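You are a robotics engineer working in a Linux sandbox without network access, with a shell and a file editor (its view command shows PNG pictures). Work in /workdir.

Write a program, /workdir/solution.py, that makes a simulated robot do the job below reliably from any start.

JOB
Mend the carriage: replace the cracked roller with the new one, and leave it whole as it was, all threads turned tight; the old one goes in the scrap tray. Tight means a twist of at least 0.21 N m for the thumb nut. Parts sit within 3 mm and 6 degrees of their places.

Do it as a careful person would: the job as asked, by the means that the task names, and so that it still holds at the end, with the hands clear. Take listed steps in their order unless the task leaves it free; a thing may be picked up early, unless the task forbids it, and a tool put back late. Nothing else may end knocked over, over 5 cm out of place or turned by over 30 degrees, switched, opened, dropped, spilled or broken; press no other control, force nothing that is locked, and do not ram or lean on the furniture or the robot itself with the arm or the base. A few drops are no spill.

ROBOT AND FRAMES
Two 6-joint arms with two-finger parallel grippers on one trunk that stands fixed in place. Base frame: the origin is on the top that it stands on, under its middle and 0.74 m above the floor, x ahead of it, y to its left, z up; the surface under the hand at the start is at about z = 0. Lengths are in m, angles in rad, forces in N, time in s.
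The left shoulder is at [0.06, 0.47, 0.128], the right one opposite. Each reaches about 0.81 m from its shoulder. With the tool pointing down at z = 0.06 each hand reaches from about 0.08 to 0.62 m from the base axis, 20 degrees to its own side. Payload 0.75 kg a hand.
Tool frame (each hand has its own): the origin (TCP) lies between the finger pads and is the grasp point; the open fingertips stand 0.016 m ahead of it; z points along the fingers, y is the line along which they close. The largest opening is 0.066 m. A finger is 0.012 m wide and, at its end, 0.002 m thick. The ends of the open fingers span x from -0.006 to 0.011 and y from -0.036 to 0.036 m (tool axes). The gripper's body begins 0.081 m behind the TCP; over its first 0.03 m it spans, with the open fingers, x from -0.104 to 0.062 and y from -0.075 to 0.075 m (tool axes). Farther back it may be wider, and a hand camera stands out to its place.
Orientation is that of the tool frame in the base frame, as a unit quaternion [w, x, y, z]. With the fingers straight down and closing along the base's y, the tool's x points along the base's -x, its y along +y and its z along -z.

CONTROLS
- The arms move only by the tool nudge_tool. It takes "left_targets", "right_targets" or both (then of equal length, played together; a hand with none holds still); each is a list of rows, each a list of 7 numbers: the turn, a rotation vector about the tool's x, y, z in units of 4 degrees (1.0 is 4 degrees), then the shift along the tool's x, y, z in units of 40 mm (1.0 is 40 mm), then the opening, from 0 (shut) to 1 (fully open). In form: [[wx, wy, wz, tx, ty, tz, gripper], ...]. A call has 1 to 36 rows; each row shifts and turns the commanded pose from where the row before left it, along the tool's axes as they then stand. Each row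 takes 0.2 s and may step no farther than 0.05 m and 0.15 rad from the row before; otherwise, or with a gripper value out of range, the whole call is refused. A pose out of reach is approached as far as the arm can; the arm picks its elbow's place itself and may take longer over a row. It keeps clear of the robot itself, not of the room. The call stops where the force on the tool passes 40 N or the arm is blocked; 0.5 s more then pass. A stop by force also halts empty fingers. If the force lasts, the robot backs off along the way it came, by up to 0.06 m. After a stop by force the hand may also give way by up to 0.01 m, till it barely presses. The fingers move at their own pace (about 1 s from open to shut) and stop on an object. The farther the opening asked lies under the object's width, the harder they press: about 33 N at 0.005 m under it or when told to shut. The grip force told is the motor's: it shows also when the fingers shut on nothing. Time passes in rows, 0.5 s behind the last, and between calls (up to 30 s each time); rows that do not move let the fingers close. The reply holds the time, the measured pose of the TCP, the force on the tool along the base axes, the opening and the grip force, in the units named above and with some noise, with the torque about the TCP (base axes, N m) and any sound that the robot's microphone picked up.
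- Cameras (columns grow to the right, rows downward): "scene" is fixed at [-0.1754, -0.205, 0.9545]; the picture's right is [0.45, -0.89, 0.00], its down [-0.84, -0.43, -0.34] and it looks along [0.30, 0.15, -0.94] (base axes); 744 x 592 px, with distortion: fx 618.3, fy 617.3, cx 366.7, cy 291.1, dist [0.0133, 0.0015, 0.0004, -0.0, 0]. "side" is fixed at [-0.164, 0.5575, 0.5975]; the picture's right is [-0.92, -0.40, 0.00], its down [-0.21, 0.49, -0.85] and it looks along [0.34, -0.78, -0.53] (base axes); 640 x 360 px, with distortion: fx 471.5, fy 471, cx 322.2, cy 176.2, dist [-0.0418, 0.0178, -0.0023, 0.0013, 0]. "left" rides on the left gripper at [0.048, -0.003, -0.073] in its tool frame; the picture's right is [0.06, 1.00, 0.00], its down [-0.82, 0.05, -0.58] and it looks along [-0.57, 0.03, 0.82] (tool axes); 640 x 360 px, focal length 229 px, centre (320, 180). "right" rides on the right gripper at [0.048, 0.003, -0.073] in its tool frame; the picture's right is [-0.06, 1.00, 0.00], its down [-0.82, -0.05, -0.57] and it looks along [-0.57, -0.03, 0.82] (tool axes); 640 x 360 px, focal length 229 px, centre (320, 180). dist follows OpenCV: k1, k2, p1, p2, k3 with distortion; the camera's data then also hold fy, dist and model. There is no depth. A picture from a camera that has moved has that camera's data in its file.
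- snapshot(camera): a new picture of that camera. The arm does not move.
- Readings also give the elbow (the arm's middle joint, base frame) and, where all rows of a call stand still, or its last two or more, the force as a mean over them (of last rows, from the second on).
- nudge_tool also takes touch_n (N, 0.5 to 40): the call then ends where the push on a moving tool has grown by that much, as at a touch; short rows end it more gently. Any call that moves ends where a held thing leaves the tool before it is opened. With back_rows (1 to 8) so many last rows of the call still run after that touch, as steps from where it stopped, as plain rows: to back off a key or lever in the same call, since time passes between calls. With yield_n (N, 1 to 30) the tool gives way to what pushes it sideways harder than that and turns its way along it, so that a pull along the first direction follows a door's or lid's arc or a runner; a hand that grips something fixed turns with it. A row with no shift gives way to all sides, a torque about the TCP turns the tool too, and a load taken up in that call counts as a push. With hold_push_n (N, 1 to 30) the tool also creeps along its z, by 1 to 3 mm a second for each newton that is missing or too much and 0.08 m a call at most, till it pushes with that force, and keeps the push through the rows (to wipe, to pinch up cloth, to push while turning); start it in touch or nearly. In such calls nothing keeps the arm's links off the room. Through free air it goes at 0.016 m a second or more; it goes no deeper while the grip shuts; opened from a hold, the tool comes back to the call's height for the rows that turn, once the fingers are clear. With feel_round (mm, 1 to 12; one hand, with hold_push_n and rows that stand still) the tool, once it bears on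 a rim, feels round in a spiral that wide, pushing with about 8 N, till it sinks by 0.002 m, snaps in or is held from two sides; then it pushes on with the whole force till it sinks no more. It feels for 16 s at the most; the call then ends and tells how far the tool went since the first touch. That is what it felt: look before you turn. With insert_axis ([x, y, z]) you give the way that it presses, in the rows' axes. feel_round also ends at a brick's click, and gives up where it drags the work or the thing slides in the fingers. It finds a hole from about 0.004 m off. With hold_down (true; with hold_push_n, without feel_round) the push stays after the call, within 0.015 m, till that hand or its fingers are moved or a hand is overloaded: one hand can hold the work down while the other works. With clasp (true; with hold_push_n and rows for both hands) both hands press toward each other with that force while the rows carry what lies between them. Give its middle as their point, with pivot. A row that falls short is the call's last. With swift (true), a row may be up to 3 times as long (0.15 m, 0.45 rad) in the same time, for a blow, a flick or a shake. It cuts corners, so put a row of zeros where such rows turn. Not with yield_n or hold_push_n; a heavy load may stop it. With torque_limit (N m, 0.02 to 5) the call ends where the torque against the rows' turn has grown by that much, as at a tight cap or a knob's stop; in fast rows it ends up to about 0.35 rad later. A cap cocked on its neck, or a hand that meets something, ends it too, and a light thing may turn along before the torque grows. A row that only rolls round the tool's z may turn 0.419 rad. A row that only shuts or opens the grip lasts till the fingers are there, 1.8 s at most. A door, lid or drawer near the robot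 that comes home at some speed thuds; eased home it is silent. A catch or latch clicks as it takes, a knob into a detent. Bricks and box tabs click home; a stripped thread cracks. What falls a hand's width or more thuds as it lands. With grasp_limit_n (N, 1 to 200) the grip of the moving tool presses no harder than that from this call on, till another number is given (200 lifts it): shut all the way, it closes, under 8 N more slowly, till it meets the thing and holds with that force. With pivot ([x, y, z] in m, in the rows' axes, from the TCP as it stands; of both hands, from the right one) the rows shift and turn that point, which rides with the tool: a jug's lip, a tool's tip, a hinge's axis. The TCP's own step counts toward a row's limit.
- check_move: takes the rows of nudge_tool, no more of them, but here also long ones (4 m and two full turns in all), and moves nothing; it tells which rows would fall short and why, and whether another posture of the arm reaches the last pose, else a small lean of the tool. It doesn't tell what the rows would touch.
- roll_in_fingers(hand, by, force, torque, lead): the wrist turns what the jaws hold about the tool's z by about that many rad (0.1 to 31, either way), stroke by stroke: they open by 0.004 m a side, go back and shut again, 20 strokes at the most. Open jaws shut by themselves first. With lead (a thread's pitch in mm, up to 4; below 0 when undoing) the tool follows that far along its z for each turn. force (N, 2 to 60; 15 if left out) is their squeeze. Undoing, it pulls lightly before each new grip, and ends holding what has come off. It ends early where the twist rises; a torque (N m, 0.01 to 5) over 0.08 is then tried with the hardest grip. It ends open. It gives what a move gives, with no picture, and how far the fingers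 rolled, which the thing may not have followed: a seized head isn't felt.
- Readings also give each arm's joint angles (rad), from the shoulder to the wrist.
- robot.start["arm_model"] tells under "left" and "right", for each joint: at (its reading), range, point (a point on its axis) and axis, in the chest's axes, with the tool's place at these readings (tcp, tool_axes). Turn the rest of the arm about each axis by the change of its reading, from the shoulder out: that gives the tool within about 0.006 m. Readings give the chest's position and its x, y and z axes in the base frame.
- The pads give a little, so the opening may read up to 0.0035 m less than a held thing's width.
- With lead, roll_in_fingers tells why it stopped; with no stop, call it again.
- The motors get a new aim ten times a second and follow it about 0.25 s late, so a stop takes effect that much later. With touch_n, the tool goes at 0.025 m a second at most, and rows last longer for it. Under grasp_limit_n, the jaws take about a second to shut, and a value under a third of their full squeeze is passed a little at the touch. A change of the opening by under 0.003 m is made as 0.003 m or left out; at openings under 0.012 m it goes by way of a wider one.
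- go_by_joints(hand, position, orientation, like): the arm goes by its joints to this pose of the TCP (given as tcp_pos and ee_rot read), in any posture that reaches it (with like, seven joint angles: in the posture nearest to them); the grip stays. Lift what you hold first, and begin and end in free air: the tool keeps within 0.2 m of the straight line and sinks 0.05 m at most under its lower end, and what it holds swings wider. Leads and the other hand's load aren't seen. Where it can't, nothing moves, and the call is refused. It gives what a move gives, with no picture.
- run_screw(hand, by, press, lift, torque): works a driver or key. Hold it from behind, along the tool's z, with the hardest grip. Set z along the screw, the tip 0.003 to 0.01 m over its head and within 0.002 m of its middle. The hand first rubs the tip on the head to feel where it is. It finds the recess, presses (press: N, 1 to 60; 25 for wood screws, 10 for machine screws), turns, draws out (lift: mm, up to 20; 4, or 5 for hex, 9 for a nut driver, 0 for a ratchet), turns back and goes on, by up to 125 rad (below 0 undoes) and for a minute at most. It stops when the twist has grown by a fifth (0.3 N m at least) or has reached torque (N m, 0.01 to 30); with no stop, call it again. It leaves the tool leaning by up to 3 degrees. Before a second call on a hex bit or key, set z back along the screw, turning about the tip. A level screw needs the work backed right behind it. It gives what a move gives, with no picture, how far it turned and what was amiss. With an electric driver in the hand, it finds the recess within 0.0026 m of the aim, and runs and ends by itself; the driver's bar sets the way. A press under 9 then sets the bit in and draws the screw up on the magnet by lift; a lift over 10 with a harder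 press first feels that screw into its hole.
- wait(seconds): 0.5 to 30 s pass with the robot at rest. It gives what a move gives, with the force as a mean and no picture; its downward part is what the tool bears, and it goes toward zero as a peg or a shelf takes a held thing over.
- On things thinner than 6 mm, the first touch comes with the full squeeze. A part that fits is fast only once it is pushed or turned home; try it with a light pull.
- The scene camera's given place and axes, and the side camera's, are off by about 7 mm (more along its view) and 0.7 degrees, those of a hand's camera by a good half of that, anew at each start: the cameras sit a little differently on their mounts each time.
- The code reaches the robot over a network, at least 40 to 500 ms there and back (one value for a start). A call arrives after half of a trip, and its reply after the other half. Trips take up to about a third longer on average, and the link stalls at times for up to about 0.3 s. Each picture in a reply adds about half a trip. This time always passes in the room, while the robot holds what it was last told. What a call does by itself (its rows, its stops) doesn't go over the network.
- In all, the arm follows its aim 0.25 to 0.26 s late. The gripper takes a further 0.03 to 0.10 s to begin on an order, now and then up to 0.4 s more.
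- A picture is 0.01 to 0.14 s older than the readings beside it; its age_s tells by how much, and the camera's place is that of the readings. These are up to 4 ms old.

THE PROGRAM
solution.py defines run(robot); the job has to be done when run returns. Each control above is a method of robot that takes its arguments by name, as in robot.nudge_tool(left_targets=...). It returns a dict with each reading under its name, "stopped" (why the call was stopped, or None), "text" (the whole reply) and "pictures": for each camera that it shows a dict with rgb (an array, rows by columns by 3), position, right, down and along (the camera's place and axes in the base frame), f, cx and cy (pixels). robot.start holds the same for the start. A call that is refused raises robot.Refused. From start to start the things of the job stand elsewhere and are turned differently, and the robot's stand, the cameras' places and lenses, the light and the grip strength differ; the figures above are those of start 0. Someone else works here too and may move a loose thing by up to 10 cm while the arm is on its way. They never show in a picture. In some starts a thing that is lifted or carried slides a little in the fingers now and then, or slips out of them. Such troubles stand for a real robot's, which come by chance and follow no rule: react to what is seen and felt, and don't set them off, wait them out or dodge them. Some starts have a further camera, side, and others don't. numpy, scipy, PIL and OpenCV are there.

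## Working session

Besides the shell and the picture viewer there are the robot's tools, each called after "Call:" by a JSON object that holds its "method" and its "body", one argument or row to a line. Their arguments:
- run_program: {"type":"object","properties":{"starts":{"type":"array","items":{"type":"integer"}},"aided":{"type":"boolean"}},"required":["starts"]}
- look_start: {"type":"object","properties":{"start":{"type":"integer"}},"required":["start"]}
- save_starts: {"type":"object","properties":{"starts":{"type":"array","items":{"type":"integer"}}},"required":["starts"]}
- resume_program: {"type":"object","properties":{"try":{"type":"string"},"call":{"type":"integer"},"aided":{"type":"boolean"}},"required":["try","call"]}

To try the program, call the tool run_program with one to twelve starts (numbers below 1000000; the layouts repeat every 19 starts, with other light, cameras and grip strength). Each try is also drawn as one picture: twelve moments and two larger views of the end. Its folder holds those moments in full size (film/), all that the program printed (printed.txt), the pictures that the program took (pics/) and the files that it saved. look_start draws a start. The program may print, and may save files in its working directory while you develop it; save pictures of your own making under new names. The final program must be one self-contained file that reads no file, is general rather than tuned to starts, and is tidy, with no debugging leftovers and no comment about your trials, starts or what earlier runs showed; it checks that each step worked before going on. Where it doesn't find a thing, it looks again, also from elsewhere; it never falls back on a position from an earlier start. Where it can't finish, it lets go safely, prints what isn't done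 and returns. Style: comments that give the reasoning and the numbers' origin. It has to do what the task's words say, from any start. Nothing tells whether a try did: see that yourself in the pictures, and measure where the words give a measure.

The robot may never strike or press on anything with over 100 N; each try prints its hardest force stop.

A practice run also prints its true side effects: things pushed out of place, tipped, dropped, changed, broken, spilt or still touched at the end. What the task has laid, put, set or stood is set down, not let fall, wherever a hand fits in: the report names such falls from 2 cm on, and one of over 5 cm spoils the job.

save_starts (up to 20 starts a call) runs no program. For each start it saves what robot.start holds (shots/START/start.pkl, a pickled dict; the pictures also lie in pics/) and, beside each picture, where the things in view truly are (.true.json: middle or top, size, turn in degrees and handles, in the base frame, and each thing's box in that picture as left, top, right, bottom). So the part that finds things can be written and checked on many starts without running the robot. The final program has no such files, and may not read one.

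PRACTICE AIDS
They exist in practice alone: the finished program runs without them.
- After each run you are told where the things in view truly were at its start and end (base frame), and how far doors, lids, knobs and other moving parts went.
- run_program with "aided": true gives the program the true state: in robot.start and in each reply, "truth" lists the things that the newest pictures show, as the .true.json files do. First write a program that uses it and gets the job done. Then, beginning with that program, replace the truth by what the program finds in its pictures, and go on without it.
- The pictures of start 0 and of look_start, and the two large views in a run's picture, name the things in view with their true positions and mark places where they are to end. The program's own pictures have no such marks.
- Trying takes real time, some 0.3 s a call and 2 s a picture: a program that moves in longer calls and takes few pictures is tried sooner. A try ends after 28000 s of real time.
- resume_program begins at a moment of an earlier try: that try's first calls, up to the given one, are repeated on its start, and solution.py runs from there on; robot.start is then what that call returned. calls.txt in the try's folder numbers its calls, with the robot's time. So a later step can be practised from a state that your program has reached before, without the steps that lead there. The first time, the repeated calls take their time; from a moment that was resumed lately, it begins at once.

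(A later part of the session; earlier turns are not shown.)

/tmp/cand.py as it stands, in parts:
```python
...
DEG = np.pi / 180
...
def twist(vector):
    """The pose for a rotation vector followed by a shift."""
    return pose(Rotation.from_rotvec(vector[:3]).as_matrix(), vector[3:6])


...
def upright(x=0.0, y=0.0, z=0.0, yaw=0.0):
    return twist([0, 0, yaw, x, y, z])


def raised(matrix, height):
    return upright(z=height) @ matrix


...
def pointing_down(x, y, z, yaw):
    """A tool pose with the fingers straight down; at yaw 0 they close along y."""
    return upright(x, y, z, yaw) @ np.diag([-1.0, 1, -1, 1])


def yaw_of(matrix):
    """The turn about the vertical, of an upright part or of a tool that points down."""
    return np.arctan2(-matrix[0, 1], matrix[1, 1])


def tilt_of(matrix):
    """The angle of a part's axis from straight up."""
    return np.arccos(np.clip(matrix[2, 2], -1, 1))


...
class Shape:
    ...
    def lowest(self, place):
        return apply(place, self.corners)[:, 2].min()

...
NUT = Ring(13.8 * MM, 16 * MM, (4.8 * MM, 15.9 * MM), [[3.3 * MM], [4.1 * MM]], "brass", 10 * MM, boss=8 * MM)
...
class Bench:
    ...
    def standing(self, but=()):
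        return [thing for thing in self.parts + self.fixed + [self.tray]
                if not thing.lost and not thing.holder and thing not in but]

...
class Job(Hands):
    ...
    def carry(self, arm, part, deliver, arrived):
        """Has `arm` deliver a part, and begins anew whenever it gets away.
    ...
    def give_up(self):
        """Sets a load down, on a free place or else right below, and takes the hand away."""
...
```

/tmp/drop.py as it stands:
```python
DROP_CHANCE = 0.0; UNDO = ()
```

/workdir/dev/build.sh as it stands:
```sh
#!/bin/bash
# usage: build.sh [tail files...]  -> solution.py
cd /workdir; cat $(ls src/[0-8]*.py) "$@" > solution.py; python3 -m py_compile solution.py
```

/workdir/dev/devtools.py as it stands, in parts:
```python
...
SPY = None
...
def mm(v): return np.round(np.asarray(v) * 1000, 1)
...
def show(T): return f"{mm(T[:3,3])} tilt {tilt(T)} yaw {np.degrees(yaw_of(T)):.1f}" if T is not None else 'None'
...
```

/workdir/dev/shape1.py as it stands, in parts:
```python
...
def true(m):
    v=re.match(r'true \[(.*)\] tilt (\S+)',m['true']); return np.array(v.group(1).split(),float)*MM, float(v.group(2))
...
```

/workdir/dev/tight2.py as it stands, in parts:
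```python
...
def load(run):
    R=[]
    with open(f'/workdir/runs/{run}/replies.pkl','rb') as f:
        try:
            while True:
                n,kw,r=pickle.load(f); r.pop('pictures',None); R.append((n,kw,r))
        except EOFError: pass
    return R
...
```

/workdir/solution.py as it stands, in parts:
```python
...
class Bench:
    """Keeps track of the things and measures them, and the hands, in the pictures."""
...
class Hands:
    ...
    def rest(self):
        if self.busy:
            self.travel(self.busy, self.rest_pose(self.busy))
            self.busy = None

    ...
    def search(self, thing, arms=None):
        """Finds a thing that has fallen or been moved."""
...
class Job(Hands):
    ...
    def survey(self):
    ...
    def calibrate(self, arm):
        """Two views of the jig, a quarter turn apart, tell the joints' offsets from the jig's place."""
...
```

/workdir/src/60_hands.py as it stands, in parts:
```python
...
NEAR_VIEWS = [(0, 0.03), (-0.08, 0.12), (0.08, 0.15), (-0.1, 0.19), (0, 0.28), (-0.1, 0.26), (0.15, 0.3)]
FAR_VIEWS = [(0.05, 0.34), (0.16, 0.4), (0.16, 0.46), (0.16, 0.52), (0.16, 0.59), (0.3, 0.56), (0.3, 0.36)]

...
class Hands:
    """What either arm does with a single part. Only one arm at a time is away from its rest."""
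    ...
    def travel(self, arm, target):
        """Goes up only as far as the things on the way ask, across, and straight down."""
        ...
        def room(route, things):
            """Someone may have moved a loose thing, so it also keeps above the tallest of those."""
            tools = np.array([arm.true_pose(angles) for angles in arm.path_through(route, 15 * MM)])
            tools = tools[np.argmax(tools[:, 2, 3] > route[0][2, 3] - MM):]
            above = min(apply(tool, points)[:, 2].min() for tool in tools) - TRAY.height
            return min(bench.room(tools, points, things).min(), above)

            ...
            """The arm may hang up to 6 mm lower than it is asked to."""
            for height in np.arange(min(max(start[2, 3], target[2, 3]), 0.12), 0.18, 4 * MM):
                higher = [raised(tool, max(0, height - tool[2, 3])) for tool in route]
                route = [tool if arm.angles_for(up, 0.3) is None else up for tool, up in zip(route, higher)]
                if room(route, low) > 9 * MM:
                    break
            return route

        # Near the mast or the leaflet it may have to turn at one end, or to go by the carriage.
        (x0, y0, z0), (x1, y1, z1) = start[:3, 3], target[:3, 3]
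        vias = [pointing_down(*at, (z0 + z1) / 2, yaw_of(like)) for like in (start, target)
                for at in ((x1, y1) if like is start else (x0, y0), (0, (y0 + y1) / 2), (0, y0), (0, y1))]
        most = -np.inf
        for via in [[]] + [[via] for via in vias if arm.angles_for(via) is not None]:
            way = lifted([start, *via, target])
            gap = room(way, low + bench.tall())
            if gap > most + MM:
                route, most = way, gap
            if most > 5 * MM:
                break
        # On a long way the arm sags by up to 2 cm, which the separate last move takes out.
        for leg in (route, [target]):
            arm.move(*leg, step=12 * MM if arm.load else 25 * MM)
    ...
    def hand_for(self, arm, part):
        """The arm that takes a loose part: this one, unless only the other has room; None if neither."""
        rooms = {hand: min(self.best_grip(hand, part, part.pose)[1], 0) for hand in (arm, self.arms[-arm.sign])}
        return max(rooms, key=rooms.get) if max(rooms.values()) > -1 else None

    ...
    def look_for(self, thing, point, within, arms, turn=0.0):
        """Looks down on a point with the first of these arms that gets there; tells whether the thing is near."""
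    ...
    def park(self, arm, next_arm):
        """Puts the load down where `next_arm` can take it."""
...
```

View /tmp/cover.png

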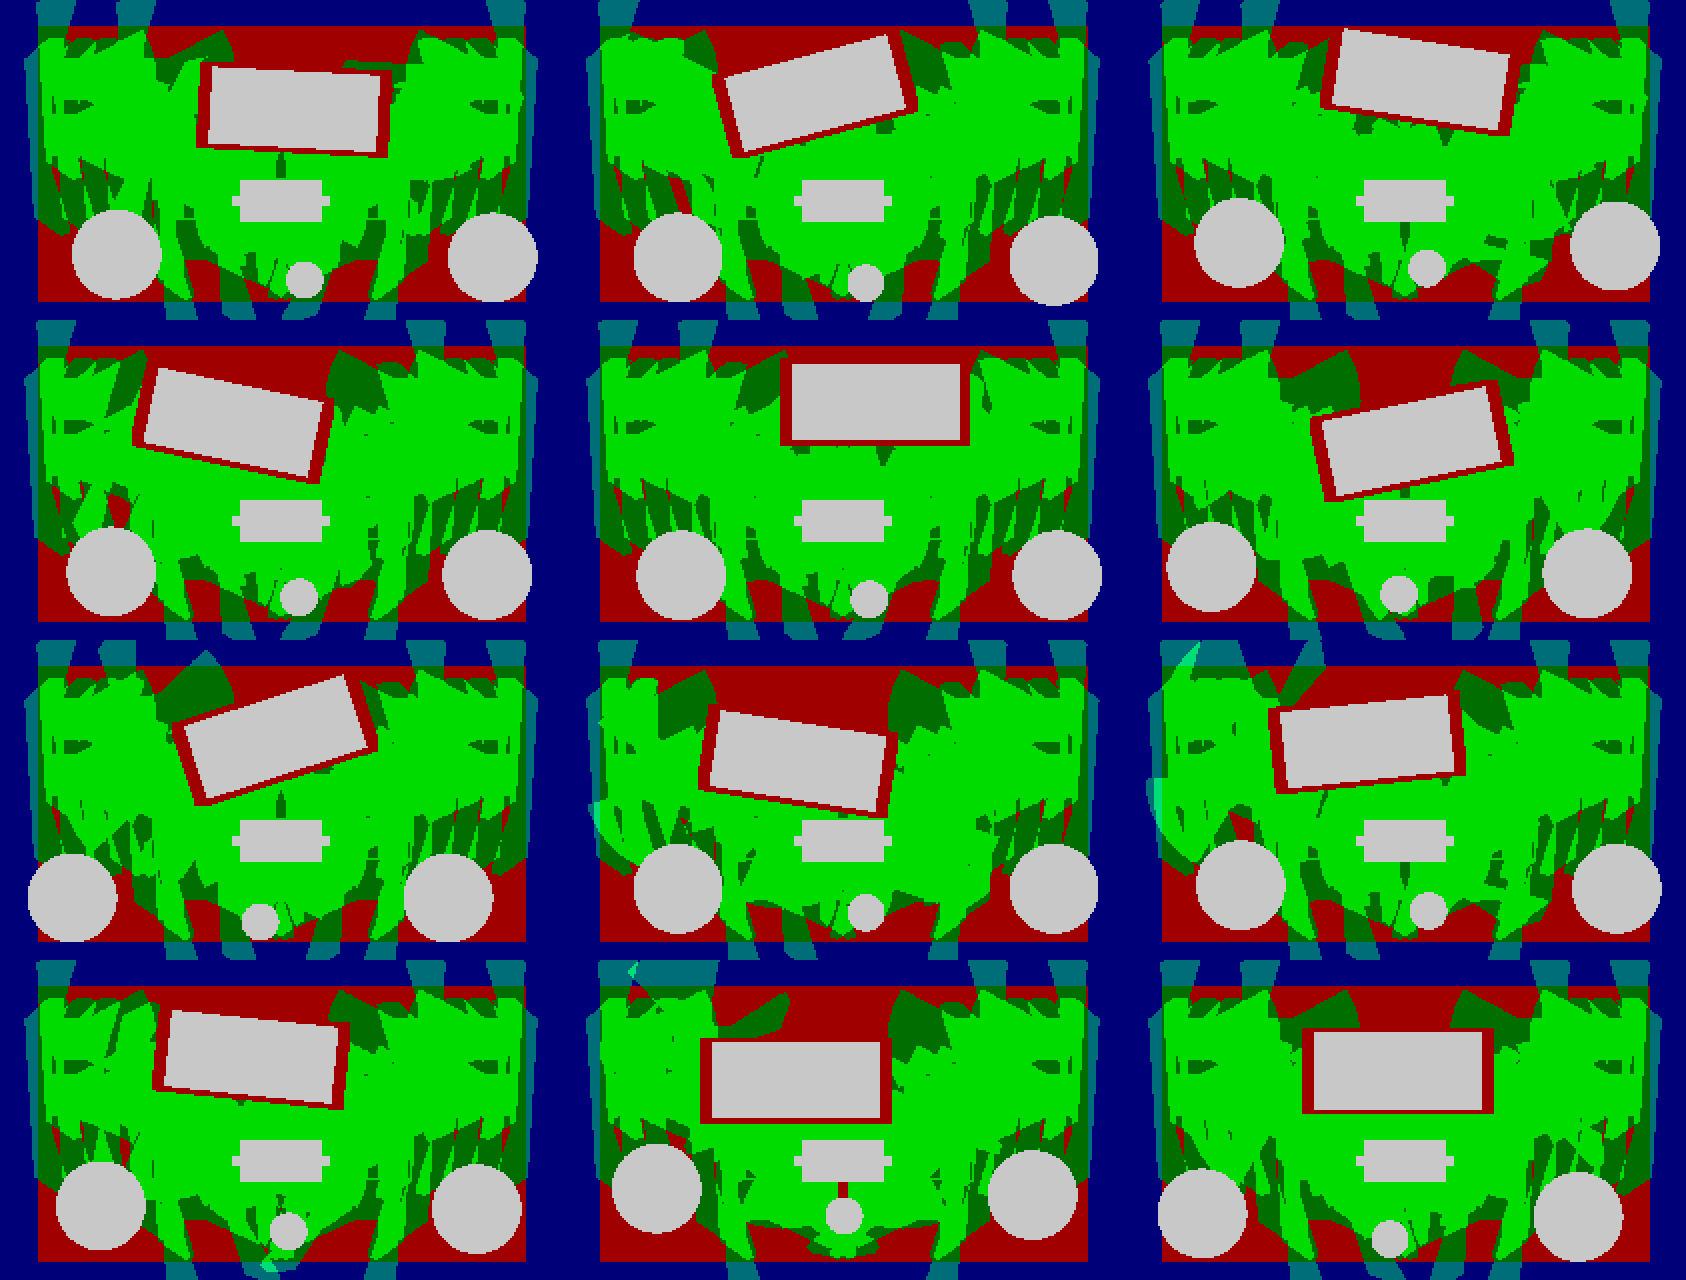

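```bash
cd /workdir; cp solution.py /tmp/final_v5.py; cat > /tmp/tsearch.py <<'E'
def main(spy):
    b, left, right = JOB.bench, JOB.arms[1], JOB.arms[-1]
    JOB.survey(); JOB.calibrate(left); JOB.calibrate(right)
    nut = b.nuts[1]; nut.seated = False
    old = Bench.locate; Bench.locate = lambda *a: False
    try: JOB.search(nut)
    except Trouble as t: print('end', type(t).__name__, t)
    Bench.locate = old
    JOB.rest()
E
dev/build.sh dev/devtools.py /tmp/drop.py /tmp/tsearch.py
cd dev; (timeout 500 python3 fake.py 0 1 2 3 4 5 6 7 8 9 > /tmp/f1.txt 2>&1 & timeout 500 python3 fake.py 10 11 12 13 14 15 16 17 18 > /tmp/f2.txt 2>&1; wait); cat /tmp/f1.txt /tmp/f2.txt; grep -h "^end" /tmp/fake/{0..18}_0.txt | sort | uniq -c; cd ..; dev/build.sh
```

```text
0 0 DONE call 117  []
1 0 DONE call 116  []
2 0 DONE call 117  []
3 0 DONE call 114  []
4 0 DONE call 114  []
5 0 DONE call 115  []
6 0 DONE call 118  []
7 0 DONE call 114  []
8 0 DONE call 116 leaf-8@92 []
9 0 DONE call 114  []
10 0 DONE call 114  []
11 0 DONE call 114  []
12 0 DONE call 111 leaf-7@87 []
13 0 DONE call 99 leaf-48@95 []
14 0 DONE call 114  []
15 0 DONE call 118  []
16 0 DONE call 114  []
17 0 DONE call 116  []
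18 0 DONE call 116 leaf-7@92 []
     19 end Trouble the left thumb nut was not found in any place where a hand can take it
```

```bash
cd /workdir; cat >> /tmp/tsearch.py <<'E'
def _tr(self, arm, target, f=Hands.travel):
    start = arm.tool; fk = SPY._r; old = dict(fk.least); fk.least.clear()
    f(self, arm, target)
    bad = {k: round(v[0] * 1000) for k, v in fk.least.items() if v[0] < 0.008}
    if bad: print('BAD', arm.side, mm(start[:3, 3]), round(np.degrees(yaw_of(start))), '->', mm(target[:3, 3]), round(np.degrees(yaw_of(target))), bad, 'leaflet', show(self.bench.leaflet.pose))
    for k, v in old.items():
        if v[0] < fk.least.get(k, (1,))[0]: fk.least[k] = v
Hands.travel = _tr
E
dev/build.sh dev/devtools.py /tmp/drop.py /tmp/tsearch.py
cd dev; (timeout 500 python3 fake.py 8 12 > /tmp/f1.txt 2>&1 & timeout 500 python3 fake.py 13 18 > /tmp/f2.txt 2>&1; wait); cat /tmp/f1.txt /tmp/f2.txt; grep "BAD" /tmp/fake/{8,12,13,18}_0.txt; cd ..; dev/build.sh
```

```text
8 0 DONE call 116 leaf-8@92 []
12 0 DONE call 111 leaf-7@87 []
13 0 DONE call 99 leaf-48@95 []
18 0 DONE call 116 leaf-7@92 []
/tmp/fake/8_0.txt:BAD left [300. 360. 130.] 45 -> [ 68.6 358.9 220. ] -35 {'leaf': -8} leaflet [152.  84.   0.] tilt [0. 0.] yaw 6.0
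/tmp/fake/8_0.txt:BAD right [  61.3 -481.1  220. ] 34 -> [  50. -340.  130.] 90 {'leaf': -8} leaflet [152.  84.   0.] tilt [0. 0.] yaw 6.0
/tmp/fake/12_0.txt:BAD left [300.  360.2 130. ] 15 -> [110.2 412.6 220. ] -35 {'leaf': -7} leaflet [104. 116.   0.] tilt [0. 0.] yaw -0.0
/tmp/fake/12_0.txt:BAD right [  95.5 -427.2  220. ] 33 -> [  50. -340.  130.] 90 {'leaf': -7} leaflet [104. 116.   0.] tilt [0. 0.] yaw -0.0
/tmp/fake/13_0.txt:BAD right [  49.9 -340.   129.9] 120 -> [ 300. -560.  130.] 90 {'leaf': -48} leaflet [  60. -420.    0.] tilt [ 0. -0.] yaw -30.0
/tmp/fake/13_0.txt:BAD right [ 300.  -560.2  130. ] 90 -> [  39. -463.  220.] 34 {'leaf': -23} leaflet [  60. -420.    0.] tilt [ 0. -0.] yaw -30.0
/tmp/fake/18_0.txt:BAD left [ 50.  339.8 130.4] 180 -> [160. 400. 130.] 105 {'leaf': 7} leaflet [152.  68.   0.] tilt [0. 0.] yaw 21.0
/tmp/fake/18_0.txt:BAD left [299.7 360.  130. ] -75 -> [ 60.6 355.  220. ] -35 {'leaf': -7} leaflet [152.  68.   0.] tilt [0. 0.] yaw 21.0
/tmp/fake/18_0.txt:BAD right [  53.3 -485.   220. ] 34 -> [  50. -340.  130.] 90 {'leaf': -7} leaflet [152.  68.   0.] tilt [0. 0.] yaw 21.0
```

```bash
cd /workdir; python3 - <<'E'
def sub(f,a,b):
    s=open(f).read(); assert s.count(a)==1,(f,a,s.count(a)); open(f,'w').write(s.replace(a,b))
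sub('src/60_hands.py',', (0.3, 0.56), (0.3, 0.36)]',', (0.3, 0.56)]')
sub('src/60_hands.py','''        # Near the mast or the leaflet it may have to turn at one end, or to go by the carriage.
''','''        # Near the mast or the leaflet it may have to turn at one end, or to go by the carriage;
        # from beside the leaflet it first has to go outward.
''')
sub('src/60_hands.py','''                for at in ((x1, y1) if like is start else (x0, y0), (0, (y0 + y1) / 2), (0, y0), (0, y1))]
''','''                for at in ((x1, y1) if like is start else (x0, y0), (0, (y0 + y1) / 2), (0, y0), (0, y1))]
        if max(x0, x1) > 0.1 and max(abs(y0), abs(y1)) > 0.3:
            vias += [pointing_down(0.12, arm.sign * 0.5, (z0 + z1) / 2, yaw_of(like)) for like in (start, target)]
''')
E
cat > /tmp/tfar.py <<'E'
def main(spy):
    b, left, right = JOB.bench, JOB.arms[1], JOB.arms[-1]
    JOB.survey(); JOB.calibrate(left); JOB.calibrate(right)
    import json
    fk = SPY._r; n = int(os.environ['N_']); rng = np.random.default_rng(n)
    for f in ('scene', 'side'):
        try: T = json.load(open(f'/workdir/shots/{n}/pics/000_{f}.true.json'))
        except OSError: continue
        T = T if isinstance(T, list) else [v for v in T.values() if isinstance(v, list)][0]
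        L = [t for t in T if t['name'] == 'leaflet']; D = [t for t in T if t['name'] == 'cup deck']
        if L and D:
            b.leaflet.pose = upright(*np.subtract(L[0]['centre'], D[0]['centre'])[:2], 0, (L[0]['yaw'] + 90) * DEG) @ upright(x=-0.097); b.leaflet.lost = False
    nut = b.nuts[1]; nut.seated = False
    old = Bench.locate; Bench.locate = lambda *a: False
    try: JOB.search(nut)
    except Trouble as t: pass
    Bench.locate = old; done = 0
    for k in range(8):
        s = rng.choice([-1, 1]); nut = b.nuts[s]; nut.seated = False
        for _ in range(100):
            T = upright(rng.uniform(-0.05, 0.42), s * rng.uniform(0.25, 0.61), 0, rng.uniform(-3, 3)) @ twist([rng.choice([0, 1, 1, 2]) * np.pi / 2, 0, 0, 0, 0, 0])
            T = raised(T, -NUT.lowest(T))
            if b.room([T], NUT.corners, b.standing([nut]))[0] > 0.003: break
        nut.pose, nut.lost = T, False
        if JOB.hand_for(JOB.arms[s], nut) is None: print('NOGRIP', show(T)); nut.lost = True; continue
        try:
            JOB.look_for(nut, np.array([0.16, s * 0.5]), 0.25, [JOB.arms[s]])
            JOB.carry(JOB.arms[s], nut, lambda *_: JOB.park(JOB.arms[s], JOB.arms[s]), lambda p: tilt_of(p.pose) < 0.1 and p.hand_yaw is not None)
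            JOB.travel(JOB.arms[s], pointing_down(0, s * 0.07, 0.11, -s * np.pi / 2)); done += 1
        except Trouble as t: print('TROUBLE', t, show(T)); JOB.give_up()
        nut.hand_yaw = None
    print('FETCHED', done)
    JOB.rest()
def _tr(self, arm, target, f=Hands.travel):
    start = arm.tool; fk = SPY._r; old = dict(fk.least); fk.least.clear()
    f(self, arm, target)
    bad = {k: round(v[0] * 1000) for k, v in fk.least.items() if v[0] < 0.003}
    if bad and JOB.step != 'x': print('BAD', arm.side, mm(start[:3, 3]), round(np.degrees(yaw_of(start))), '->', mm(target[:3, 3]), round(np.degrees(yaw_of(target))), bad, 'leaflet', show(self.bench.leaflet.pose))
    for k, v in old.items():
        if v[0] < fk.least.get(k, (1,))[0]: fk.least[k] = v
Hands.travel = _tr
E
dev/build.sh dev/devtools.py /tmp/drop.py /tmp/tfar.py
cd dev; time (seq 0 18 | timeout 560 xargs -P2 -I{} sh -c 'N_={} python3 fake.py {}' 2>&1 | cut -c1-220); grep "BAD\|TROUBLE" /tmp/fake/{0..18}_0.txt | cut -c1-220; grep -h FETCHED /tmp/fake/{0..18}_0.txt | tr '\n' ' '; cd ..; dev/build.sh
```

```text
0 0 DONE call 341 scra3@236 []
1 0 DONE call 370 leaf-1@250 []
3 0 DONE call 290  []
2 0 DONE call 356  []
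5 0 DONE call 358  []
4 0 DONE call 349  []
7 0 DONE call 382  []
6 0 DONE call 334  []
8 0 DONE call 338 leaf-11@123 lfore1@115 []
9 0 DONE call 372  []
10 0 DONE call 318  []
11 0 DONE call 333  []
12 0 DONE call 290 leaf-9@256 []
14 0 DONE call 314 scra-1@276 []
13 0 DONE call 332 leaf5@296 []
15 0 DONE call 353  []
16 0 DONE call 308  []
17 0 DONE call 320  []
18 0 DONE call 357 leaf2@119 []
/tmp/fake/1_0.txt:BAD left [160.2 500.  130. ] -90 -> [139.5 323.2  60.5] -157 {'leaf': 0} leaflet [176.8  35.3   0. ] tilt [0. 0.] yaw 16.0
/tmp/fake/1_0.txt:BAD left [139.4 323.2  35.2] -157 -> [-23.4 181.4  56.6] -90 {'leaf': -1} leaflet [176.8  35.3   0. ] tilt [0. 0.] yaw 16.0
/tmp/fake/8_0.txt:BAD left [160.  499.9 130. ] -90 -> [338.  372.9  62. ] 69 {'leaf': 1, 'lfore': 1} leaflet [149.7  83.2   0. ] tilt [0. 0.] yaw 7.0
/tmp/fake/8_0.txt:BAD left [351.2 381.   39.6] 69 -> [-30.2 177.8  56.9] -165 {'leaf': -11} leaflet [149.7  83.2   0. ] tilt [0. 0.] yaw 7.0
/tmp/fake/12_0.txt:BAD left [232.  401.   35.2] 89 -> [-13.9 174.7  56.6] -91 {'leaf': -9} leaflet [100. 118.   0.] tilt [0. 0.] yaw -0.0
FETCHED 8 FETCHED 8 FETCHED 8 FETCHED 7 FETCHED 8 FETCHED 8 FETCHED 8 FETCHED 8 FETCHED 8 FETCHED 7 FETCHED 8 FETCHED 8 FETCHED 7 FETCHED 8 FETCHED 8 FETCHED 8 FETCHED 7 FETCHED 8 FETCHED 8 real	6m40.940s
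user	12m48.575s
sys	0m3.429s
```

```bash
cd /workdir; dev/build.sh; cp solution.py /tmp/final_v5.py; diff /tmp/final_v4.py solution.py; awk 'length>120' solution.py | wc -l; grep -n "pickle\|open(\|truth" solution.py
```

```text
474a475,478
> # The jig is bolted to a top that reaches 0.44 m ahead of it, to a wall, and 0.6 m to each side.
> # Other benches follow there, with things up to 0.1 m tall from 0.75 m on. The hands keep off both.
> SURROUNDINGS = [(Shape([Solid((0.1, 1.0), 0, 1.0)]), upright(x=0.53)),
>                 *((Shape([Solid((0.5, 0.2), 0, 0.14)]), upright(y=y)) for y in (-0.91, 0.91))]
993c997,998
<                       *(Thing("pin", PIN, upright(x, y)) for x, y in PINS)]
---
>                       *(Thing("pin", PIN, upright(x, y)) for x, y in PINS),
>                       *(Thing("surroundings", shape, place) for shape, place in SURROUNDINGS)]
1321a1327,1329
> # Points (x, y) over which a hand searches. Past its fingers it sees a whole ring in a strip 0.07 m deep.
> NEAR_VIEWS = [(0, 0.03), (-0.08, 0.12), (0.08, 0.15), (-0.1, 0.19), (0, 0.28), (-0.1, 0.26), (0.15, 0.3)]
> FAR_VIEWS = [(0.05, 0.34), (0.16, 0.4), (0.16, 0.46), (0.16, 0.52), (0.16, 0.59), (0.3, 0.56)]
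1408c1416,1417
<         # Near the mast or the leaflet it may have to turn at one end, or to go by the carriage.
---
>         # Near the mast or the leaflet it may have to turn at one end, or to go by the carriage;
>         # from beside the leaflet it first has to go outward.
1411a1421,1422
>         if max(x0, x1) > 0.1 and max(abs(y0), abs(y1)) > 0.3:
>             vias += [pointing_down(0.12, arm.sign * 0.5, (z0 + z1) / 2, yaw_of(like)) for like in (start, target)]
1499c1510,1513
<         """Where it last was, where the scene camera shows it, and then all round the jig."""
---
>         """Where it last was, where the scene camera shows it, all round the jig, and then out to the top's ends.
> 
>         A ring that lands on its side can roll that far.
>         """
1507,1509c1521,1523
<         for side in (own_side, -own_side):
<             for x, y in ((0, 0.03), (-0.08, 0.12), (0.08, 0.15), (0, 0.28), (-0.1, 0.26), (0.15, 0.3)):
<                 yield np.array([x, side * y])
---
>         for views in (NEAR_VIEWS, FAR_VIEWS):
>             for side in (own_side, -own_side):
>                 yield from np.multiply(views, (1, side))
0
```

Call:
{"method": "run_program", "body": {
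  "starts": [298,299,300,301,302,303,304,305,306,307,308,309]
}}

```text
start 298: the program ran to its end; ended at 1127 s after 701 calls; force stops 0; side effects: none; picture: runs/036_start298/film.png
truly, at the start (base frame, m): roller middle [0.166, 0.1, 0.026], turned -90.0 degrees; roller middle [0.214, 0.1, 0.026], turned -90.0 degrees; roller middle [0.315, 0.182, 0.008], turned -26.0 degrees; roller middle [0.214, 0.02, 0.026], turned -90.0 degrees; cup deck middle [0.19, 0.06, 0.044], turned -90.0 degrees; rubber buffer middle [0.19, 0.13, 0.05], turned -90.0 degrees; rubber buffer middle [0.19, -0.01, 0.05], turned -90.0 degrees; thumb nut middle [0.19, 0.13, 0.065], turned -90.0 degrees; thumb nut middle [0.19, -0.01, 0.065], turned -90.0 degrees; cracked roller middle [0.166, 0.02, 0.026], turned -90.0 degrees; w scrap top [0.224, -0.179, 0.004], turned 0.0 degrees; scrap tray middle [0.224, -0.179, 0.013], turned 0.0 degrees; carriage chassis middle [0.19, 0.06, 0.035], turned -90.0 degrees; leaflet middle [0.516, 0.062, 0.133], turned -88.0 degrees
truly, at the end (base frame, m): roller middle [0.166, 0.1, 0.026], turned -90.0 degrees; roller middle [0.214, 0.1, 0.026], turned -91.0 degrees; roller middle [0.166, 0.02, 0.026], turned -26.0 degrees; roller middle [0.214, 0.02, 0.026], turned -89.0 degrees; cup deck middle [0.191, 0.06, 0.044], turned -90.0 degrees; rubber buffer middle [0.191, 0.131, 0.05], turned -90.0 degrees; rubber buffer middle [0.19, -0.009, 0.05], turned -90.0 degrees; thumb nut middle [0.19, 0.13, 0.065], turned 65.0 degrees; thumb nut middle [0.19, -0.01, 0.065], turned 26.0 degrees; cracked roller middle [0.225, -0.176, 0.012], turned -90.0 degrees; w scrap top [0.224, -0.179, 0.004], turned 0.0 degrees; scrap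 tray middle [0.224, -0.179, 0.013], turned 0.0 degrees; green measure body middle [0.28, -0.725, 0.048], turned -102.0 degrees; short sight glass middle [0.155, -0.76, 0.018], turned 90.0 degrees; carriage chassis middle [0.19, 0.06, 0.035], turned -90.0 degrees; red measure body middle [0.28, -0.815, 0.042], turned -82.0 degrees
The carriage is mended, and the cracked roller lies in the scrap tray.

start 299: the program ran to its end; ended at 1067 s after 773 calls; force stops 0; side effects: none; picture: runs/036_start299/film.png
truly, at the start (base frame, m): roller middle [0.166, 0.0, 0.026], turned -90.0 degrees; roller middle [0.214, 0.0, 0.026], turned -90.0 degrees; roller middle [0.3, -0.068, 0.008], turned -153.0 degrees; roller middle [0.214, -0.08, 0.026], turned -90.0 degrees; cup deck middle [0.19, -0.04, 0.044], turned -90.0 degrees; rubber buffer middle [0.19, 0.03, 0.05], turned -90.0 degrees; rubber buffer middle [0.19, -0.11, 0.05], turned -90.0 degrees; thumb nut middle [0.19, 0.03, 0.065], turned -90.0 degrees; thumb nut middle [0.19, -0.11, 0.065], turned -90.0 degrees; cracked roller middle [0.166, -0.08, 0.026], turned -90.0 degrees; w scrap top [0.129, -0.244, 0.004], turned 74.0 degrees; carriage chassis middle [0.19, -0.04, 0.035], turned -90.0 degrees; leaflet middle [0.501, -0.107, 0.133], turned -95.0 degrees; scrap tray middle [0.129, -0.244, 0.013], turned 74.0 degrees
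truly, at the end (base frame, m): roller middle [0.166, 0.0, 0.026], turned -82.0 degrees; roller middle [0.215, 0.0, 0.026], turned -84.0 degrees; roller middle [0.165, -0.08, 0.026], turned 147.0 degrees; roller middle [0.214, -0.08, 0.026], turned -87.0 degrees; cup deck middle [0.191, -0.04, 0.044], turned -90.0 degrees; rubber buffer middle [0.19, 0.029, 0.05], turned -90.0 degrees; rubber buffer middle [0.19, -0.11, 0.05], turned -91.0 degrees; thumb nut middle [0.19, 0.03, 0.065], turned 57.0 degrees; thumb nut middle [0.19, -0.11, 0.065], turned 23.0 degrees; cracked roller middle [0.132, -0.241, 0.012], turned -29.0 degrees; w scrap top [0.129, -0.244, 0.004], turned 74.0 degrees; scrap tray middle [0.129, -0.244, 0.013], turned 74.0 degrees; leaflet middle [0.501, -0.107, 0.133], turned -95.0 degrees; carriage chassis middle [0.19, -0.04, 0.035], turned -90.0 degrees
The carriage is mended, and the cracked roller lies in the scrap tray.

start 300: the program ran to its end; ended at 1083 s after 799 calls; force stops 0; side effects: none; picture: runs/036_start300/film.png
truly, at the start (base frame, m): roller middle [0.166, 0.0, 0.026], turned -90.0 degrees; roller middle [0.214, 0.0, 0.026], turned -90.0 degrees; roller middle [0.016, -0.139, 0.008], turned 154.0 degrees; roller middle [0.214, -0.08, 0.026], turned -90.0 degrees; cup deck middle [0.19, -0.04, 0.044], turned -90.0 degrees; rubber buffer middle [0.19, 0.03, 0.05], turned -90.0 degrees; rubber buffer middle [0.19, -0.11, 0.05], turned -90.0 degrees; thumb nut middle [0.19, 0.03, 0.065], turned -90.0 degrees; thumb nut middle [0.19, -0.11, 0.065], turned -90.0 degrees; cracked roller middle [0.166, -0.08, 0.026], turned -90.0 degrees; w scrap top [0.061, -0.267, 0.004], turned 84.0 degrees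; green measure body middle [0.28, -0.825, 0.048], turned -102.0 degrees; scrap tray middle [0.061, -0.267, 0.013], turned 84.0 degrees
truly, at the end (base frame, m): roller middle [0.165, 0.0, 0.026], turned -87.0 degrees; roller middle [0.214, 0.0, 0.026], turned -87.0 degrees; roller middle [0.166, -0.08, 0.026], turned -12.0 degrees; roller middle [0.214, -0.08, 0.026], turned -88.0 degrees; cup deck middle [0.19, -0.04, 0.044], turned -90.0 degrees; rubber buffer middle [0.189, 0.03, 0.05], turned -88.0 degrees; rubber buffer middle [0.189, -0.109, 0.05], turned -91.0 degrees; thumb nut middle [0.189, 0.03, 0.065], turned 57.0 degrees; thumb nut middle [0.19, -0.11, 0.065], turned 8.0 degrees; cracked roller middle [0.064, -0.268, 0.012], turned -14.0 degrees; w scrap top [0.061, -0.267, 0.004], turned 84.0 degrees; scrap tray middle [0.061, -0.267, 0.013], turned 84.0 degrees; carriage chassis middle [0.19, -0.04, 0.035], turned -90.0 degrees
The carriage is mended, and the cracked roller lies in the scrap tray.

start 301: the program ran to its end; ended at 1075 s after 703 calls; force stops 0; side effects: none; picture: runs/036_start301/film.png
truly, at the start (base frame, m): roller middle [0.166, 0.1, 0.026], turned -90.0 degrees; roller middle [0.214, 0.1, 0.026], turned -90.0 degrees; roller middle [0.092, -0.121, 0.008], turned -180.0 degrees; roller middle [0.214, 0.02, 0.026], turned -90.0 degrees; cup deck middle [0.19, 0.06, 0.044], turned -90.0 degrees; rubber buffer middle [0.19, 0.13, 0.05], turned -90.0 degrees; rubber buffer middle [0.19, -0.01, 0.05], turned -90.0 degrees; thumb nut middle [0.19, 0.13, 0.065], turned -90.0 degrees; thumb nut middle [0.19, -0.01, 0.065], turned -90.0 degrees; cracked roller middle [0.166, 0.02, 0.026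], turned -90.0 degrees; w scrap top [0.244, -0.176, 0.004], turned 126.0 degrees; leaflet middle [0.46, -0.038, 0.133], turned -94.0 degrees; carriage chassis middle [0.19, 0.06, 0.035], turned -90.0 degrees; scrap tray middle [0.244, -0.176, 0.013], turned 126.0 degrees
truly, at the end (base frame, m): roller middle [0.166, 0.1, 0.026], turned -85.0 degrees; roller middle [0.214, 0.1, 0.026], turned -90.0 degrees; roller middle [0.166, 0.02, 0.026], turned -120.0 degrees; roller middle [0.214, 0.02, 0.026], turned -88.0 degrees; cup deck middle [0.191, 0.059, 0.044], turned -90.0 degrees; rubber buffer middle [0.191, 0.129, 0.05], turned -91.0 degrees; rubber buffer middle [0.19, -0.011, 0.05], turned -90.0 degrees; thumb nut middle [0.19, 0.13, 0.065], turned 60.0 degrees; thumb nut middle [0.19, -0.01, 0.065], turned 17.0 degrees; cracked roller middle [0.246, -0.178, 0.012], turned -165.0 degrees; w scrap top [0.244, -0.176, 0.004], turned 126.0 degrees; scrap tray middle [0.244, -0.176, 0.013], turned 126.0 degrees; carriage chassis middle [0.19, 0.06, 0.035], turned -90.0 degrees
The carriage is mended, and the cracked roller lies in the scrap tray.

start 302: the program ran to its end; ended at 1200 s after 760 calls; force stops 0; side effects: none; picture: runs/036_start302/film.png
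truly, at the start (base frame, m): roller middle [0.116, 0.0, 0.026], turned -90.0 degrees; roller middle [0.164, 0.0, 0.026], turned -90.0 degrees; roller middle [0.111, -0.251, 0.008], turned -39.0 degrees; roller middle [0.164, -0.08, 0.026], turned -90.0 degrees; cup deck middle [0.14, -0.04, 0.044], turned -90.0 degrees; rubber buffer middle [0.14, 0.03, 0.05], turned -90.0 degrees; rubber buffer middle [0.14, -0.11, 0.05], turned -90.0 degrees; thumb nut middle [0.14, 0.03, 0.065], turned -90.0 degrees; thumb nut middle [0.14, -0.11, 0.065], turned -90.0 degrees; cracked roller middle [0.116, -0.08, 0.026], turned -90.0 degrees; w scrap top [0.243, -0.29, 0.004], turned -113.0 degrees; scrap tray middle [0.243, -0.29, 0.013], turned -113.0 degrees; leaflet middle [0.417, 0.077, 0.133], turned -85.0 degrees; carriage chassis middle [0.14, -0.04, 0.035], turned -90.0 degrees
truly, at the end (base frame, m): roller middle [0.115, 0.0, 0.026], turned -92.0 degrees; roller middle [0.163, 0.0, 0.026], turned -93.0 degrees; roller middle [0.116, -0.081, 0.026], turned -40.0 degrees; roller middle [0.163, -0.08, 0.026], turned -92.0 degrees; cup deck middle [0.139, -0.041, 0.044], turned -90.0 degrees; rubber buffer middle [0.14, 0.029, 0.05], turned -93.0 degrees; rubber buffer middle [0.139, -0.111, 0.05], turned -93.0 degrees; thumb nut middle [0.14, 0.029, 0.065], turned 50.0 degrees; thumb nut middle [0.14, -0.111, 0.065], turned 52.0 degrees; cracked roller middle [0.246, -0.289, 0.012], turned -30.0 degrees; w scrap top [0.243, -0.29, 0.004], turned -113.0 degrees; scrap tray middle [0.243, -0.29, 0.013], turned -113.0 degrees; leaflet middle [0.417, 0.077, 0.133], turned -85.0 degrees; carriage chassis middle [0.14, -0.041, 0.035], turned -90.0 degrees
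The carriage is mended, and the cracked roller lies in the scrap tray.

start 303: the program ran to its end; ended at 1106 s after 790 calls; force stops 0; side effects: none; picture: runs/036_start303/film.png
truly, at the start (base frame, m): roller middle [0.166, 0.1, 0.026], turned -90.0 degrees; roller middle [0.214, 0.1, 0.026], turned -90.0 degrees; roller middle [0.081, -0.168, 0.008], turned -70.0 degrees; roller middle [0.214, 0.02, 0.026], turned -90.0 degrees; cup deck middle [0.19, 0.06, 0.044], turned -90.0 degrees; rubber buffer middle [0.19, 0.13, 0.05], turned -90.0 degrees; rubber buffer middle [0.19, -0.01, 0.05], turned -90.0 degrees; thumb nut middle [0.19, 0.13, 0.065], turned -90.0 degrees; thumb nut middle [0.19, -0.01, 0.065], turned -90.0 degrees; cracked roller middle [0.166, 0.02, 0.026], turned -90.0 degrees; w scrap top [0.215, -0.254, 0.004], turned -94.0 degrees; leaflet middle [0.43, 0.164, 0.133], turned -70.0 degrees; carriage chassis middle [0.19, 0.06, 0.035], turned -90.0 degrees; scrap tray middle [0.215, -0.254, 0.013], turned -94.0 degrees
truly, at the end (base frame, m): roller middle [0.166, 0.099, 0.026], turned -90.0 degrees; roller middle [0.213, 0.099, 0.026], turned -89.0 degrees; roller middle [0.166, 0.019, 0.026], turned -85.0 degrees; roller middle [0.213, 0.019, 0.026], turned -91.0 degrees; cup deck middle [0.19, 0.06, 0.044], turned -90.0 degrees; rubber buffer middle [0.19, 0.13, 0.05], turned -60.0 degrees; rubber buffer middle [0.19, -0.011, 0.05], turned -89.0 degrees; thumb nut middle [0.189, 0.129, 0.065], turned -84.0 degrees; thumb nut middle [0.189, -0.011, 0.065], turned 51.0 degrees; cracked roller middle [0.219, -0.254, 0.012], turned -15.0 degrees; w scrap top [0.215, -0.254, 0.004], turned -94.0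 degrees; scrap tray middle [0.215, -0.254, 0.013], turned -94.0 degrees; leaflet middle [0.43, 0.164, 0.133], turned -70.0 degrees; carriage chassis middle [0.189, 0.059, 0.035], turned -90.0 degrees
the left buffer does not show where it was; trying again
the left hand bears on something; trying again
The carriage is mended, and the cracked roller lies in the scrap tray.

start 304: the program ran to its end; ended at 1009 s after 730 calls; force stops 0; side effects: none; picture: runs/036_start304/film.png
truly, at the start (base frame, m): roller middle [0.166, 0.1, 0.026], turned -90.0 degrees; roller middle [0.214, 0.1, 0.026], turned -90.0 degrees; roller middle [0.13, -0.077, 0.008], turned -24.0 degrees; roller middle [0.214, 0.02, 0.026], turned -90.0 degrees; cup deck middle [0.19, 0.06, 0.044], turned -90.0 degrees; rubber buffer middle [0.19, 0.13, 0.05], turned -90.0 degrees; rubber buffer middle [0.19, -0.01, 0.05], turned -90.0 degrees; thumb nut middle [0.19, 0.13, 0.065], turned -90.0 degrees; thumb nut middle [0.19, -0.01, 0.065], turned -90.0 degrees; cracked roller middle [0.166, 0.02, 0.026], turned -90.0 degrees; w scrap top [0.105, -0.311, 0.004], turned -115.0 degrees; leaflet middle [0.416, 0.025, 0.133], turned -94.0 degrees; carriage chassis middle [0.19, 0.06, 0.035], turned -90.0 degrees; scrap tray middle [0.105, -0.311, 0.013], turned -115.0 degrees
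truly, at the end (base frame, m): roller middle [0.166, 0.099, 0.026], turned -87.0 degrees; roller middle [0.214, 0.099, 0.026], turned -85.0 degrees; roller middle [0.166, 0.019, 0.026], turned -7.0 degrees; roller middle [0.213, 0.019, 0.026], turned -89.0 degrees; cup deck middle [0.19, 0.06, 0.044], turned -90.0 degrees; rubber buffer middle [0.189, 0.129, 0.05], turned -93.0 degrees; rubber buffer middle [0.19, -0.01, 0.05], turned -87.0 degrees; thumb nut middle [0.19, 0.13, 0.065], turned 58.0 degrees; thumb nut middle [0.19, -0.01, 0.065], turned 52.0 degrees; cracked roller middle [0.108, -0.316, 0.012], turned -15.0 degrees; w scrap top [0.105, -0.311, 0.004], turned -115.0 degrees; scrap tray middle [0.105, -0.311, 0.013], turned -115.0 degrees; carriage chassis middle [0.19, 0.06, 0.035], turned -90.0 degrees; leaflet middle [0.416, 0.025, 0.133], turned -94.0 degrees
The carriage is mended, and the cracked roller lies in the scrap tray.

start 305: the program ran to its end; ended at 1313 s after 682 calls; force stops 0; side effects: none; picture: runs/036_start305/film.png
truly, at the start (base frame, m): roller middle [0.166, 0.1, 0.026], turned -90.0 degrees; roller middle [0.214, 0.1, 0.026], turned -90.0 degrees; roller middle [0.252, -0.097, 0.008], turned -123.0 degrees; roller middle [0.214, 0.02, 0.026], turned -90.0 degrees; cup deck middle [0.19, 0.06, 0.044], turned -90.0 degrees; rubber buffer middle [0.19, 0.13, 0.05], turned -90.0 degrees; rubber buffer middle [0.19, -0.01, 0.05], turned -90.0 degrees; thumb nut middle [0.19, 0.13, 0.065], turned -90.0 degrees; thumb nut middle [0.19, -0.01, 0.065], turned -90.0 degrees; cracked roller middle [0.166, 0.02, 0.026], turned -90.0 degrees; w scrap top [0.288, -0.245, 0.004], turned -67.0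 degrees; leaflet middle [0.46, 0.122, 0.133], turned -74.0 degrees; scrap tray middle [0.288, -0.245, 0.013], turned -67.0 degrees; carriage chassis middle [0.19, 0.06, 0.035], turned -90.0 degrees
truly, at the end (base frame, m): roller middle [0.166, 0.1, 0.026], turned -88.0 degrees; roller middle [0.214, 0.1, 0.026], turned -89.0 degrees; roller middle [0.165, 0.02, 0.026], turned -117.0 degrees; roller middle [0.214, 0.02, 0.026], turned -89.0 degrees; cup deck middle [0.19, 0.059, 0.044], turned -90.0 degrees; rubber buffer middle [0.189, 0.13, 0.05], turned -90.0 degrees; rubber buffer middle [0.19, -0.011, 0.05], turned -90.0 degrees; thumb nut middle [0.189, 0.13, 0.065], turned 70.0 degrees; thumb nut middle [0.19, -0.01, 0.065], turned 6.0 degrees; cracked roller middle [0.29, -0.24, 0.012], turned -150.0 degrees; w scrap top [0.288, -0.245, 0.004], turned -67.0 degrees; scrap tray middle [0.288, -0.245, 0.013], turned -67.0 degrees; green measure body middle [0.28, -0.725, 0.048], turned -102.0 degrees; leaflet middle [0.46, 0.122, 0.133], turned -74.0 degrees; carriage chassis middle [0.189, 0.06, 0.035], turned -90.0 degrees; red measure body middle [0.28, -0.815, 0.042], turned -82.0 degrees
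The carriage is mended, and the cracked roller lies in the scrap tray.

start 306: the program ran to its end; ended at 986 s after 683 calls; force stops 0; side effects: none; picture: runs/036_start306/film.png
truly, at the start (base frame, m): roller middle [0.166, 0.1, 0.026], turned -90.0 degrees; roller middle [0.214, 0.1, 0.026], turned -90.0 degrees; roller middle [0.134, -0.087, 0.008], turned -109.0 degrees; roller middle [0.214, 0.02, 0.026], turned -90.0 degrees; cup deck middle [0.19, 0.06, 0.044], turned -90.0 degrees; rubber buffer middle [0.19, 0.13, 0.05], turned -90.0 degrees; rubber buffer middle [0.19, -0.01, 0.05], turned -90.0 degrees; thumb nut middle [0.19, 0.13, 0.065], turned -90.0 degrees; thumb nut middle [0.19, -0.01, 0.065], turned -90.0 degrees; cracked roller middle [0.166, 0.02, 0.026], turned -90.0 degrees; w scrap top [0.064, -0.232, 0.004], turned -61.0 degrees; leaflet middle [0.496, 0.018, 0.133], turned -98.0 degrees; carriage chassis middle [0.19, 0.06, 0.035], turned -90.0 degrees; scrap tray middle [0.064, -0.232, 0.013], turned -61.0 degrees
truly, at the end (base frame, m): roller middle [0.165, 0.1, 0.026], turned -88.0 degrees; roller middle [0.214, 0.099, 0.026], turned -90.0 degrees; roller middle [0.166, 0.02, 0.026], turned -48.0 degrees; roller middle [0.213, 0.019, 0.026], turned -90.0 degrees; cup deck middle [0.19, 0.059, 0.044], turned -90.0 degrees; rubber buffer middle [0.19, 0.129, 0.05], turned -91.0 degrees; rubber buffer middle [0.19, -0.011, 0.05], turned -89.0 degrees; thumb nut middle [0.189, 0.13, 0.065], turned 58.0 degrees; thumb nut middle [0.19, -0.01, 0.065], turned 32.0 degrees; cracked roller middle [0.068, -0.229, 0.012], turned -136.0 degrees; w scrap top [0.064, -0.231, 0.004], turned -61.0 degrees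; scrap tray middle [0.064, -0.231, 0.013], turned -61.0 degrees; green measure body middle [0.28, -0.725, 0.048], turned -102.0 degrees; short sight glass middle [0.155, -0.76, 0.018], turned 90.0 degrees; carriage chassis middle [0.189, 0.06, 0.035], turned -90.0 degrees; red measure body middle [0.28, -0.815, 0.042], turned -82.0 degrees
The carriage is mended, and the cracked roller lies in the scrap tray.

start 307: the program ran to its end; ended at 1114 s after 783 calls; force stops 0; side effects: none; picture: runs/036_start307/film.png
truly, at the start (base frame, m): roller middle [0.166, 0.1, 0.026], turned -90.0 degrees; roller middle [0.214, 0.1, 0.026], turned -90.0 degrees; roller middle [0.082, 0.03, 0.008], turned 119.0 degrees; roller middle [0.214, 0.02, 0.026], turned -90.0 degrees; cup deck middle [0.19, 0.06, 0.044], turned -90.0 degrees; rubber buffer middle [0.19, 0.13, 0.05], turned -90.0 degrees; rubber buffer middle [0.19, -0.01, 0.05], turned -90.0 degrees; thumb nut middle [0.19, 0.13, 0.065], turned -90.0 degrees; thumb nut middle [0.19, -0.01, 0.065], turned -90.0 degrees; cracked roller middle [0.166, 0.02, 0.026], turned -90.0 degrees; w scrap top [0.118, -0.182, 0.004], turned 141.0 degrees; leaflet middle [0.435, 0.177, 0.133], turned -103.0 degrees; carriage chassis middle [0.19, 0.06, 0.035], turned -90.0 degrees; scrap tray middle [0.118, -0.182, 0.013], turned 141.0 degrees
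truly, at the end (base frame, m): roller middle [0.166, 0.099, 0.026], turned -92.0 degrees; roller middle [0.214, 0.099, 0.026], turned -89.0 degrees; roller middle [0.166, 0.019, 0.026], turned 168.0 degrees; roller middle [0.214, 0.019, 0.026], turned -89.0 degrees; cup deck middle [0.189, 0.06, 0.044], turned -90.0 degrees; rubber buffer middle [0.189, 0.129, 0.05], turned -75.0 degrees; rubber buffer middle [0.189, -0.011, 0.05], turned -92.0 degrees; thumb nut middle [0.19, 0.13, 0.065], turned 61.0 degrees; thumb nut middle [0.19, -0.01, 0.065], turned -59.0 degrees; cracked roller middle [0.118, -0.19, 0.012], turned -120.0 degrees; w scrap top [0.118, -0.182, 0.004], turned 141.0 degrees; leaflet middle [0.435, 0.177, 0.133], turned -103.0 degrees; scrap tray middle [0.118, -0.182, 0.013], turned 141.0 degrees; green measure body middle [0.28, -0.725, 0.048], turned -102.0 degrees; short sight glass middle [0.155, -0.76, 0.018], turned 90.0 degrees; carriage chassis middle [0.19, 0.06, 0.035], turned -90.0 degrees
The carriage is mended, and the cracked roller lies in the scrap tray.

start 308: the program ran to its end; ended at 1028 s after 711 calls; force stops 0; side effects: none; picture: runs/036_start308/film.png
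truly, at the start (base frame, m): roller middle [0.166, 0.1, 0.026], turned -90.0 degrees; roller middle [0.214, 0.1, 0.026], turned -90.0 degrees; roller middle [0.297, 0.106, 0.008], turned -116.0 degrees; roller middle [0.214, 0.02, 0.026], turned -90.0 degrees; cup deck middle [0.19, 0.06, 0.044], turned -90.0 degrees; rubber buffer middle [0.19, 0.13, 0.05], turned -90.0 degrees; rubber buffer middle [0.19, -0.01, 0.05], turned -90.0 degrees; thumb nut middle [0.19, 0.13, 0.065], turned -90.0 degrees; thumb nut middle [0.19, -0.01, 0.065], turned -90.0 degrees; cracked roller middle [0.166, 0.02, 0.026], turned -90.0 degrees; w scrap top [0.261, -0.2, 0.004], turned -92.0 degrees; leaflet middle [0.486, 0.035, 0.133], turned -87.0 degrees; scrap tray middle [0.261, -0.2, 0.013], turned -92.0 degrees; carriage chassis middle [0.19, 0.06, 0.035], turned -90.0 degrees
truly, at the end (base frame, m): roller middle [0.166, 0.099, 0.026], turned -91.0 degrees; roller middle [0.214, 0.099, 0.026], turned -89.0 degrees; roller middle [0.166, 0.02, 0.026], turned -55.0 degrees; roller middle [0.214, 0.02, 0.026], turned -87.0 degrees; cup deck middle [0.19, 0.061, 0.044], turned -90.0 degrees; rubber buffer middle [0.19, 0.13, 0.05], turned -91.0 degrees; rubber buffer middle [0.19, -0.01, 0.05], turned -90.0 degrees; thumb nut middle [0.19, 0.13, 0.065], turned 55.0 degrees; thumb nut middle [0.19, -0.01, 0.065], turned 36.0 degrees; cracked roller middle [0.264, -0.201, 0.012], turned -165.0 degrees; w scrap top [0.261, -0.2, 0.004], turned -92.0 degrees; scrap tray middle [0.261, -0.2, 0.013], turned -92.0 degrees; green measure body middle [0.28, -0.725, 0.048], turned -102.0 degrees; carriage chassis middle [0.19, 0.06, 0.035], turned -90.0 degrees; red measure body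 middle [0.28, -0.815, 0.042], turned -82.0 degrees
The carriage is mended, and the cracked roller lies in the scrap tray.

start 309: the program ran to its end; ended at 1071 s after 720 calls; force stops 0; side effects: none; picture: runs/036_start309/film.png
truly, at the start (base frame, m): roller middle [0.166, 0.05, 0.026], turned -90.0 degrees; roller middle [0.214, 0.05, 0.026], turned -90.0 degrees; roller middle [0.173, -0.246, 0.008], turned -166.0 degrees; roller middle [0.214, -0.03, 0.026], turned -90.0 degrees; cup deck middle [0.19, 0.01, 0.044], turned -90.0 degrees; rubber buffer middle [0.19, 0.08, 0.05], turned -90.0 degrees; rubber buffer middle [0.19, -0.06, 0.05], turned -90.0 degrees; thumb nut middle [0.19, 0.08, 0.065], turned -90.0 degrees; thumb nut middle [0.19, -0.06, 0.065], turned -90.0 degrees; cracked roller middle [0.166, -0.03, 0.026], turned -90.0 degrees; w scrap top [0.256, -0.372, 0.004], turned -90.0 degrees; scrap tray middle [0.256, -0.372, 0.013], turned -90.0 degrees; leaflet middle [0.389, -0.004, 0.133], turned -79.0 degrees
truly, at the end (base frame, m): roller middle [0.167, 0.05, 0.026], turned -89.0 degrees; roller middle [0.214, 0.049, 0.026], turned -89.0 degrees; roller middle [0.166, -0.03, 0.026], turned -166.0 degrees; roller middle [0.214, -0.03, 0.026], turned -89.0 degrees; cup deck middle [0.189, 0.009, 0.044], turned -90.0 degrees; rubber buffer middle [0.19, 0.079, 0.05], turned -90.0 degrees; rubber buffer middle [0.189, -0.061, 0.05], turned -90.0 degrees; thumb nut middle [0.19, 0.08, 0.065], turned 64.0 degrees; thumb nut middle [0.19, -0.06, 0.065], turned 42.0 degrees; cracked roller middle [0.258, -0.379, 0.012], turned -14.0 degrees; w scrap top [0.256, -0.372, 0.004], turned -90.0 degrees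; scrap tray middle [0.256, -0.372, 0.013], turned -90.0 degrees; green measure body middle [0.28, -0.775, 0.048], turned -102.0 degrees; short sight glass middle [0.155, -0.81, 0.018], turned 90.0 degrees
The carriage is mended, and the cracked roller lies in the scrap tray.
```

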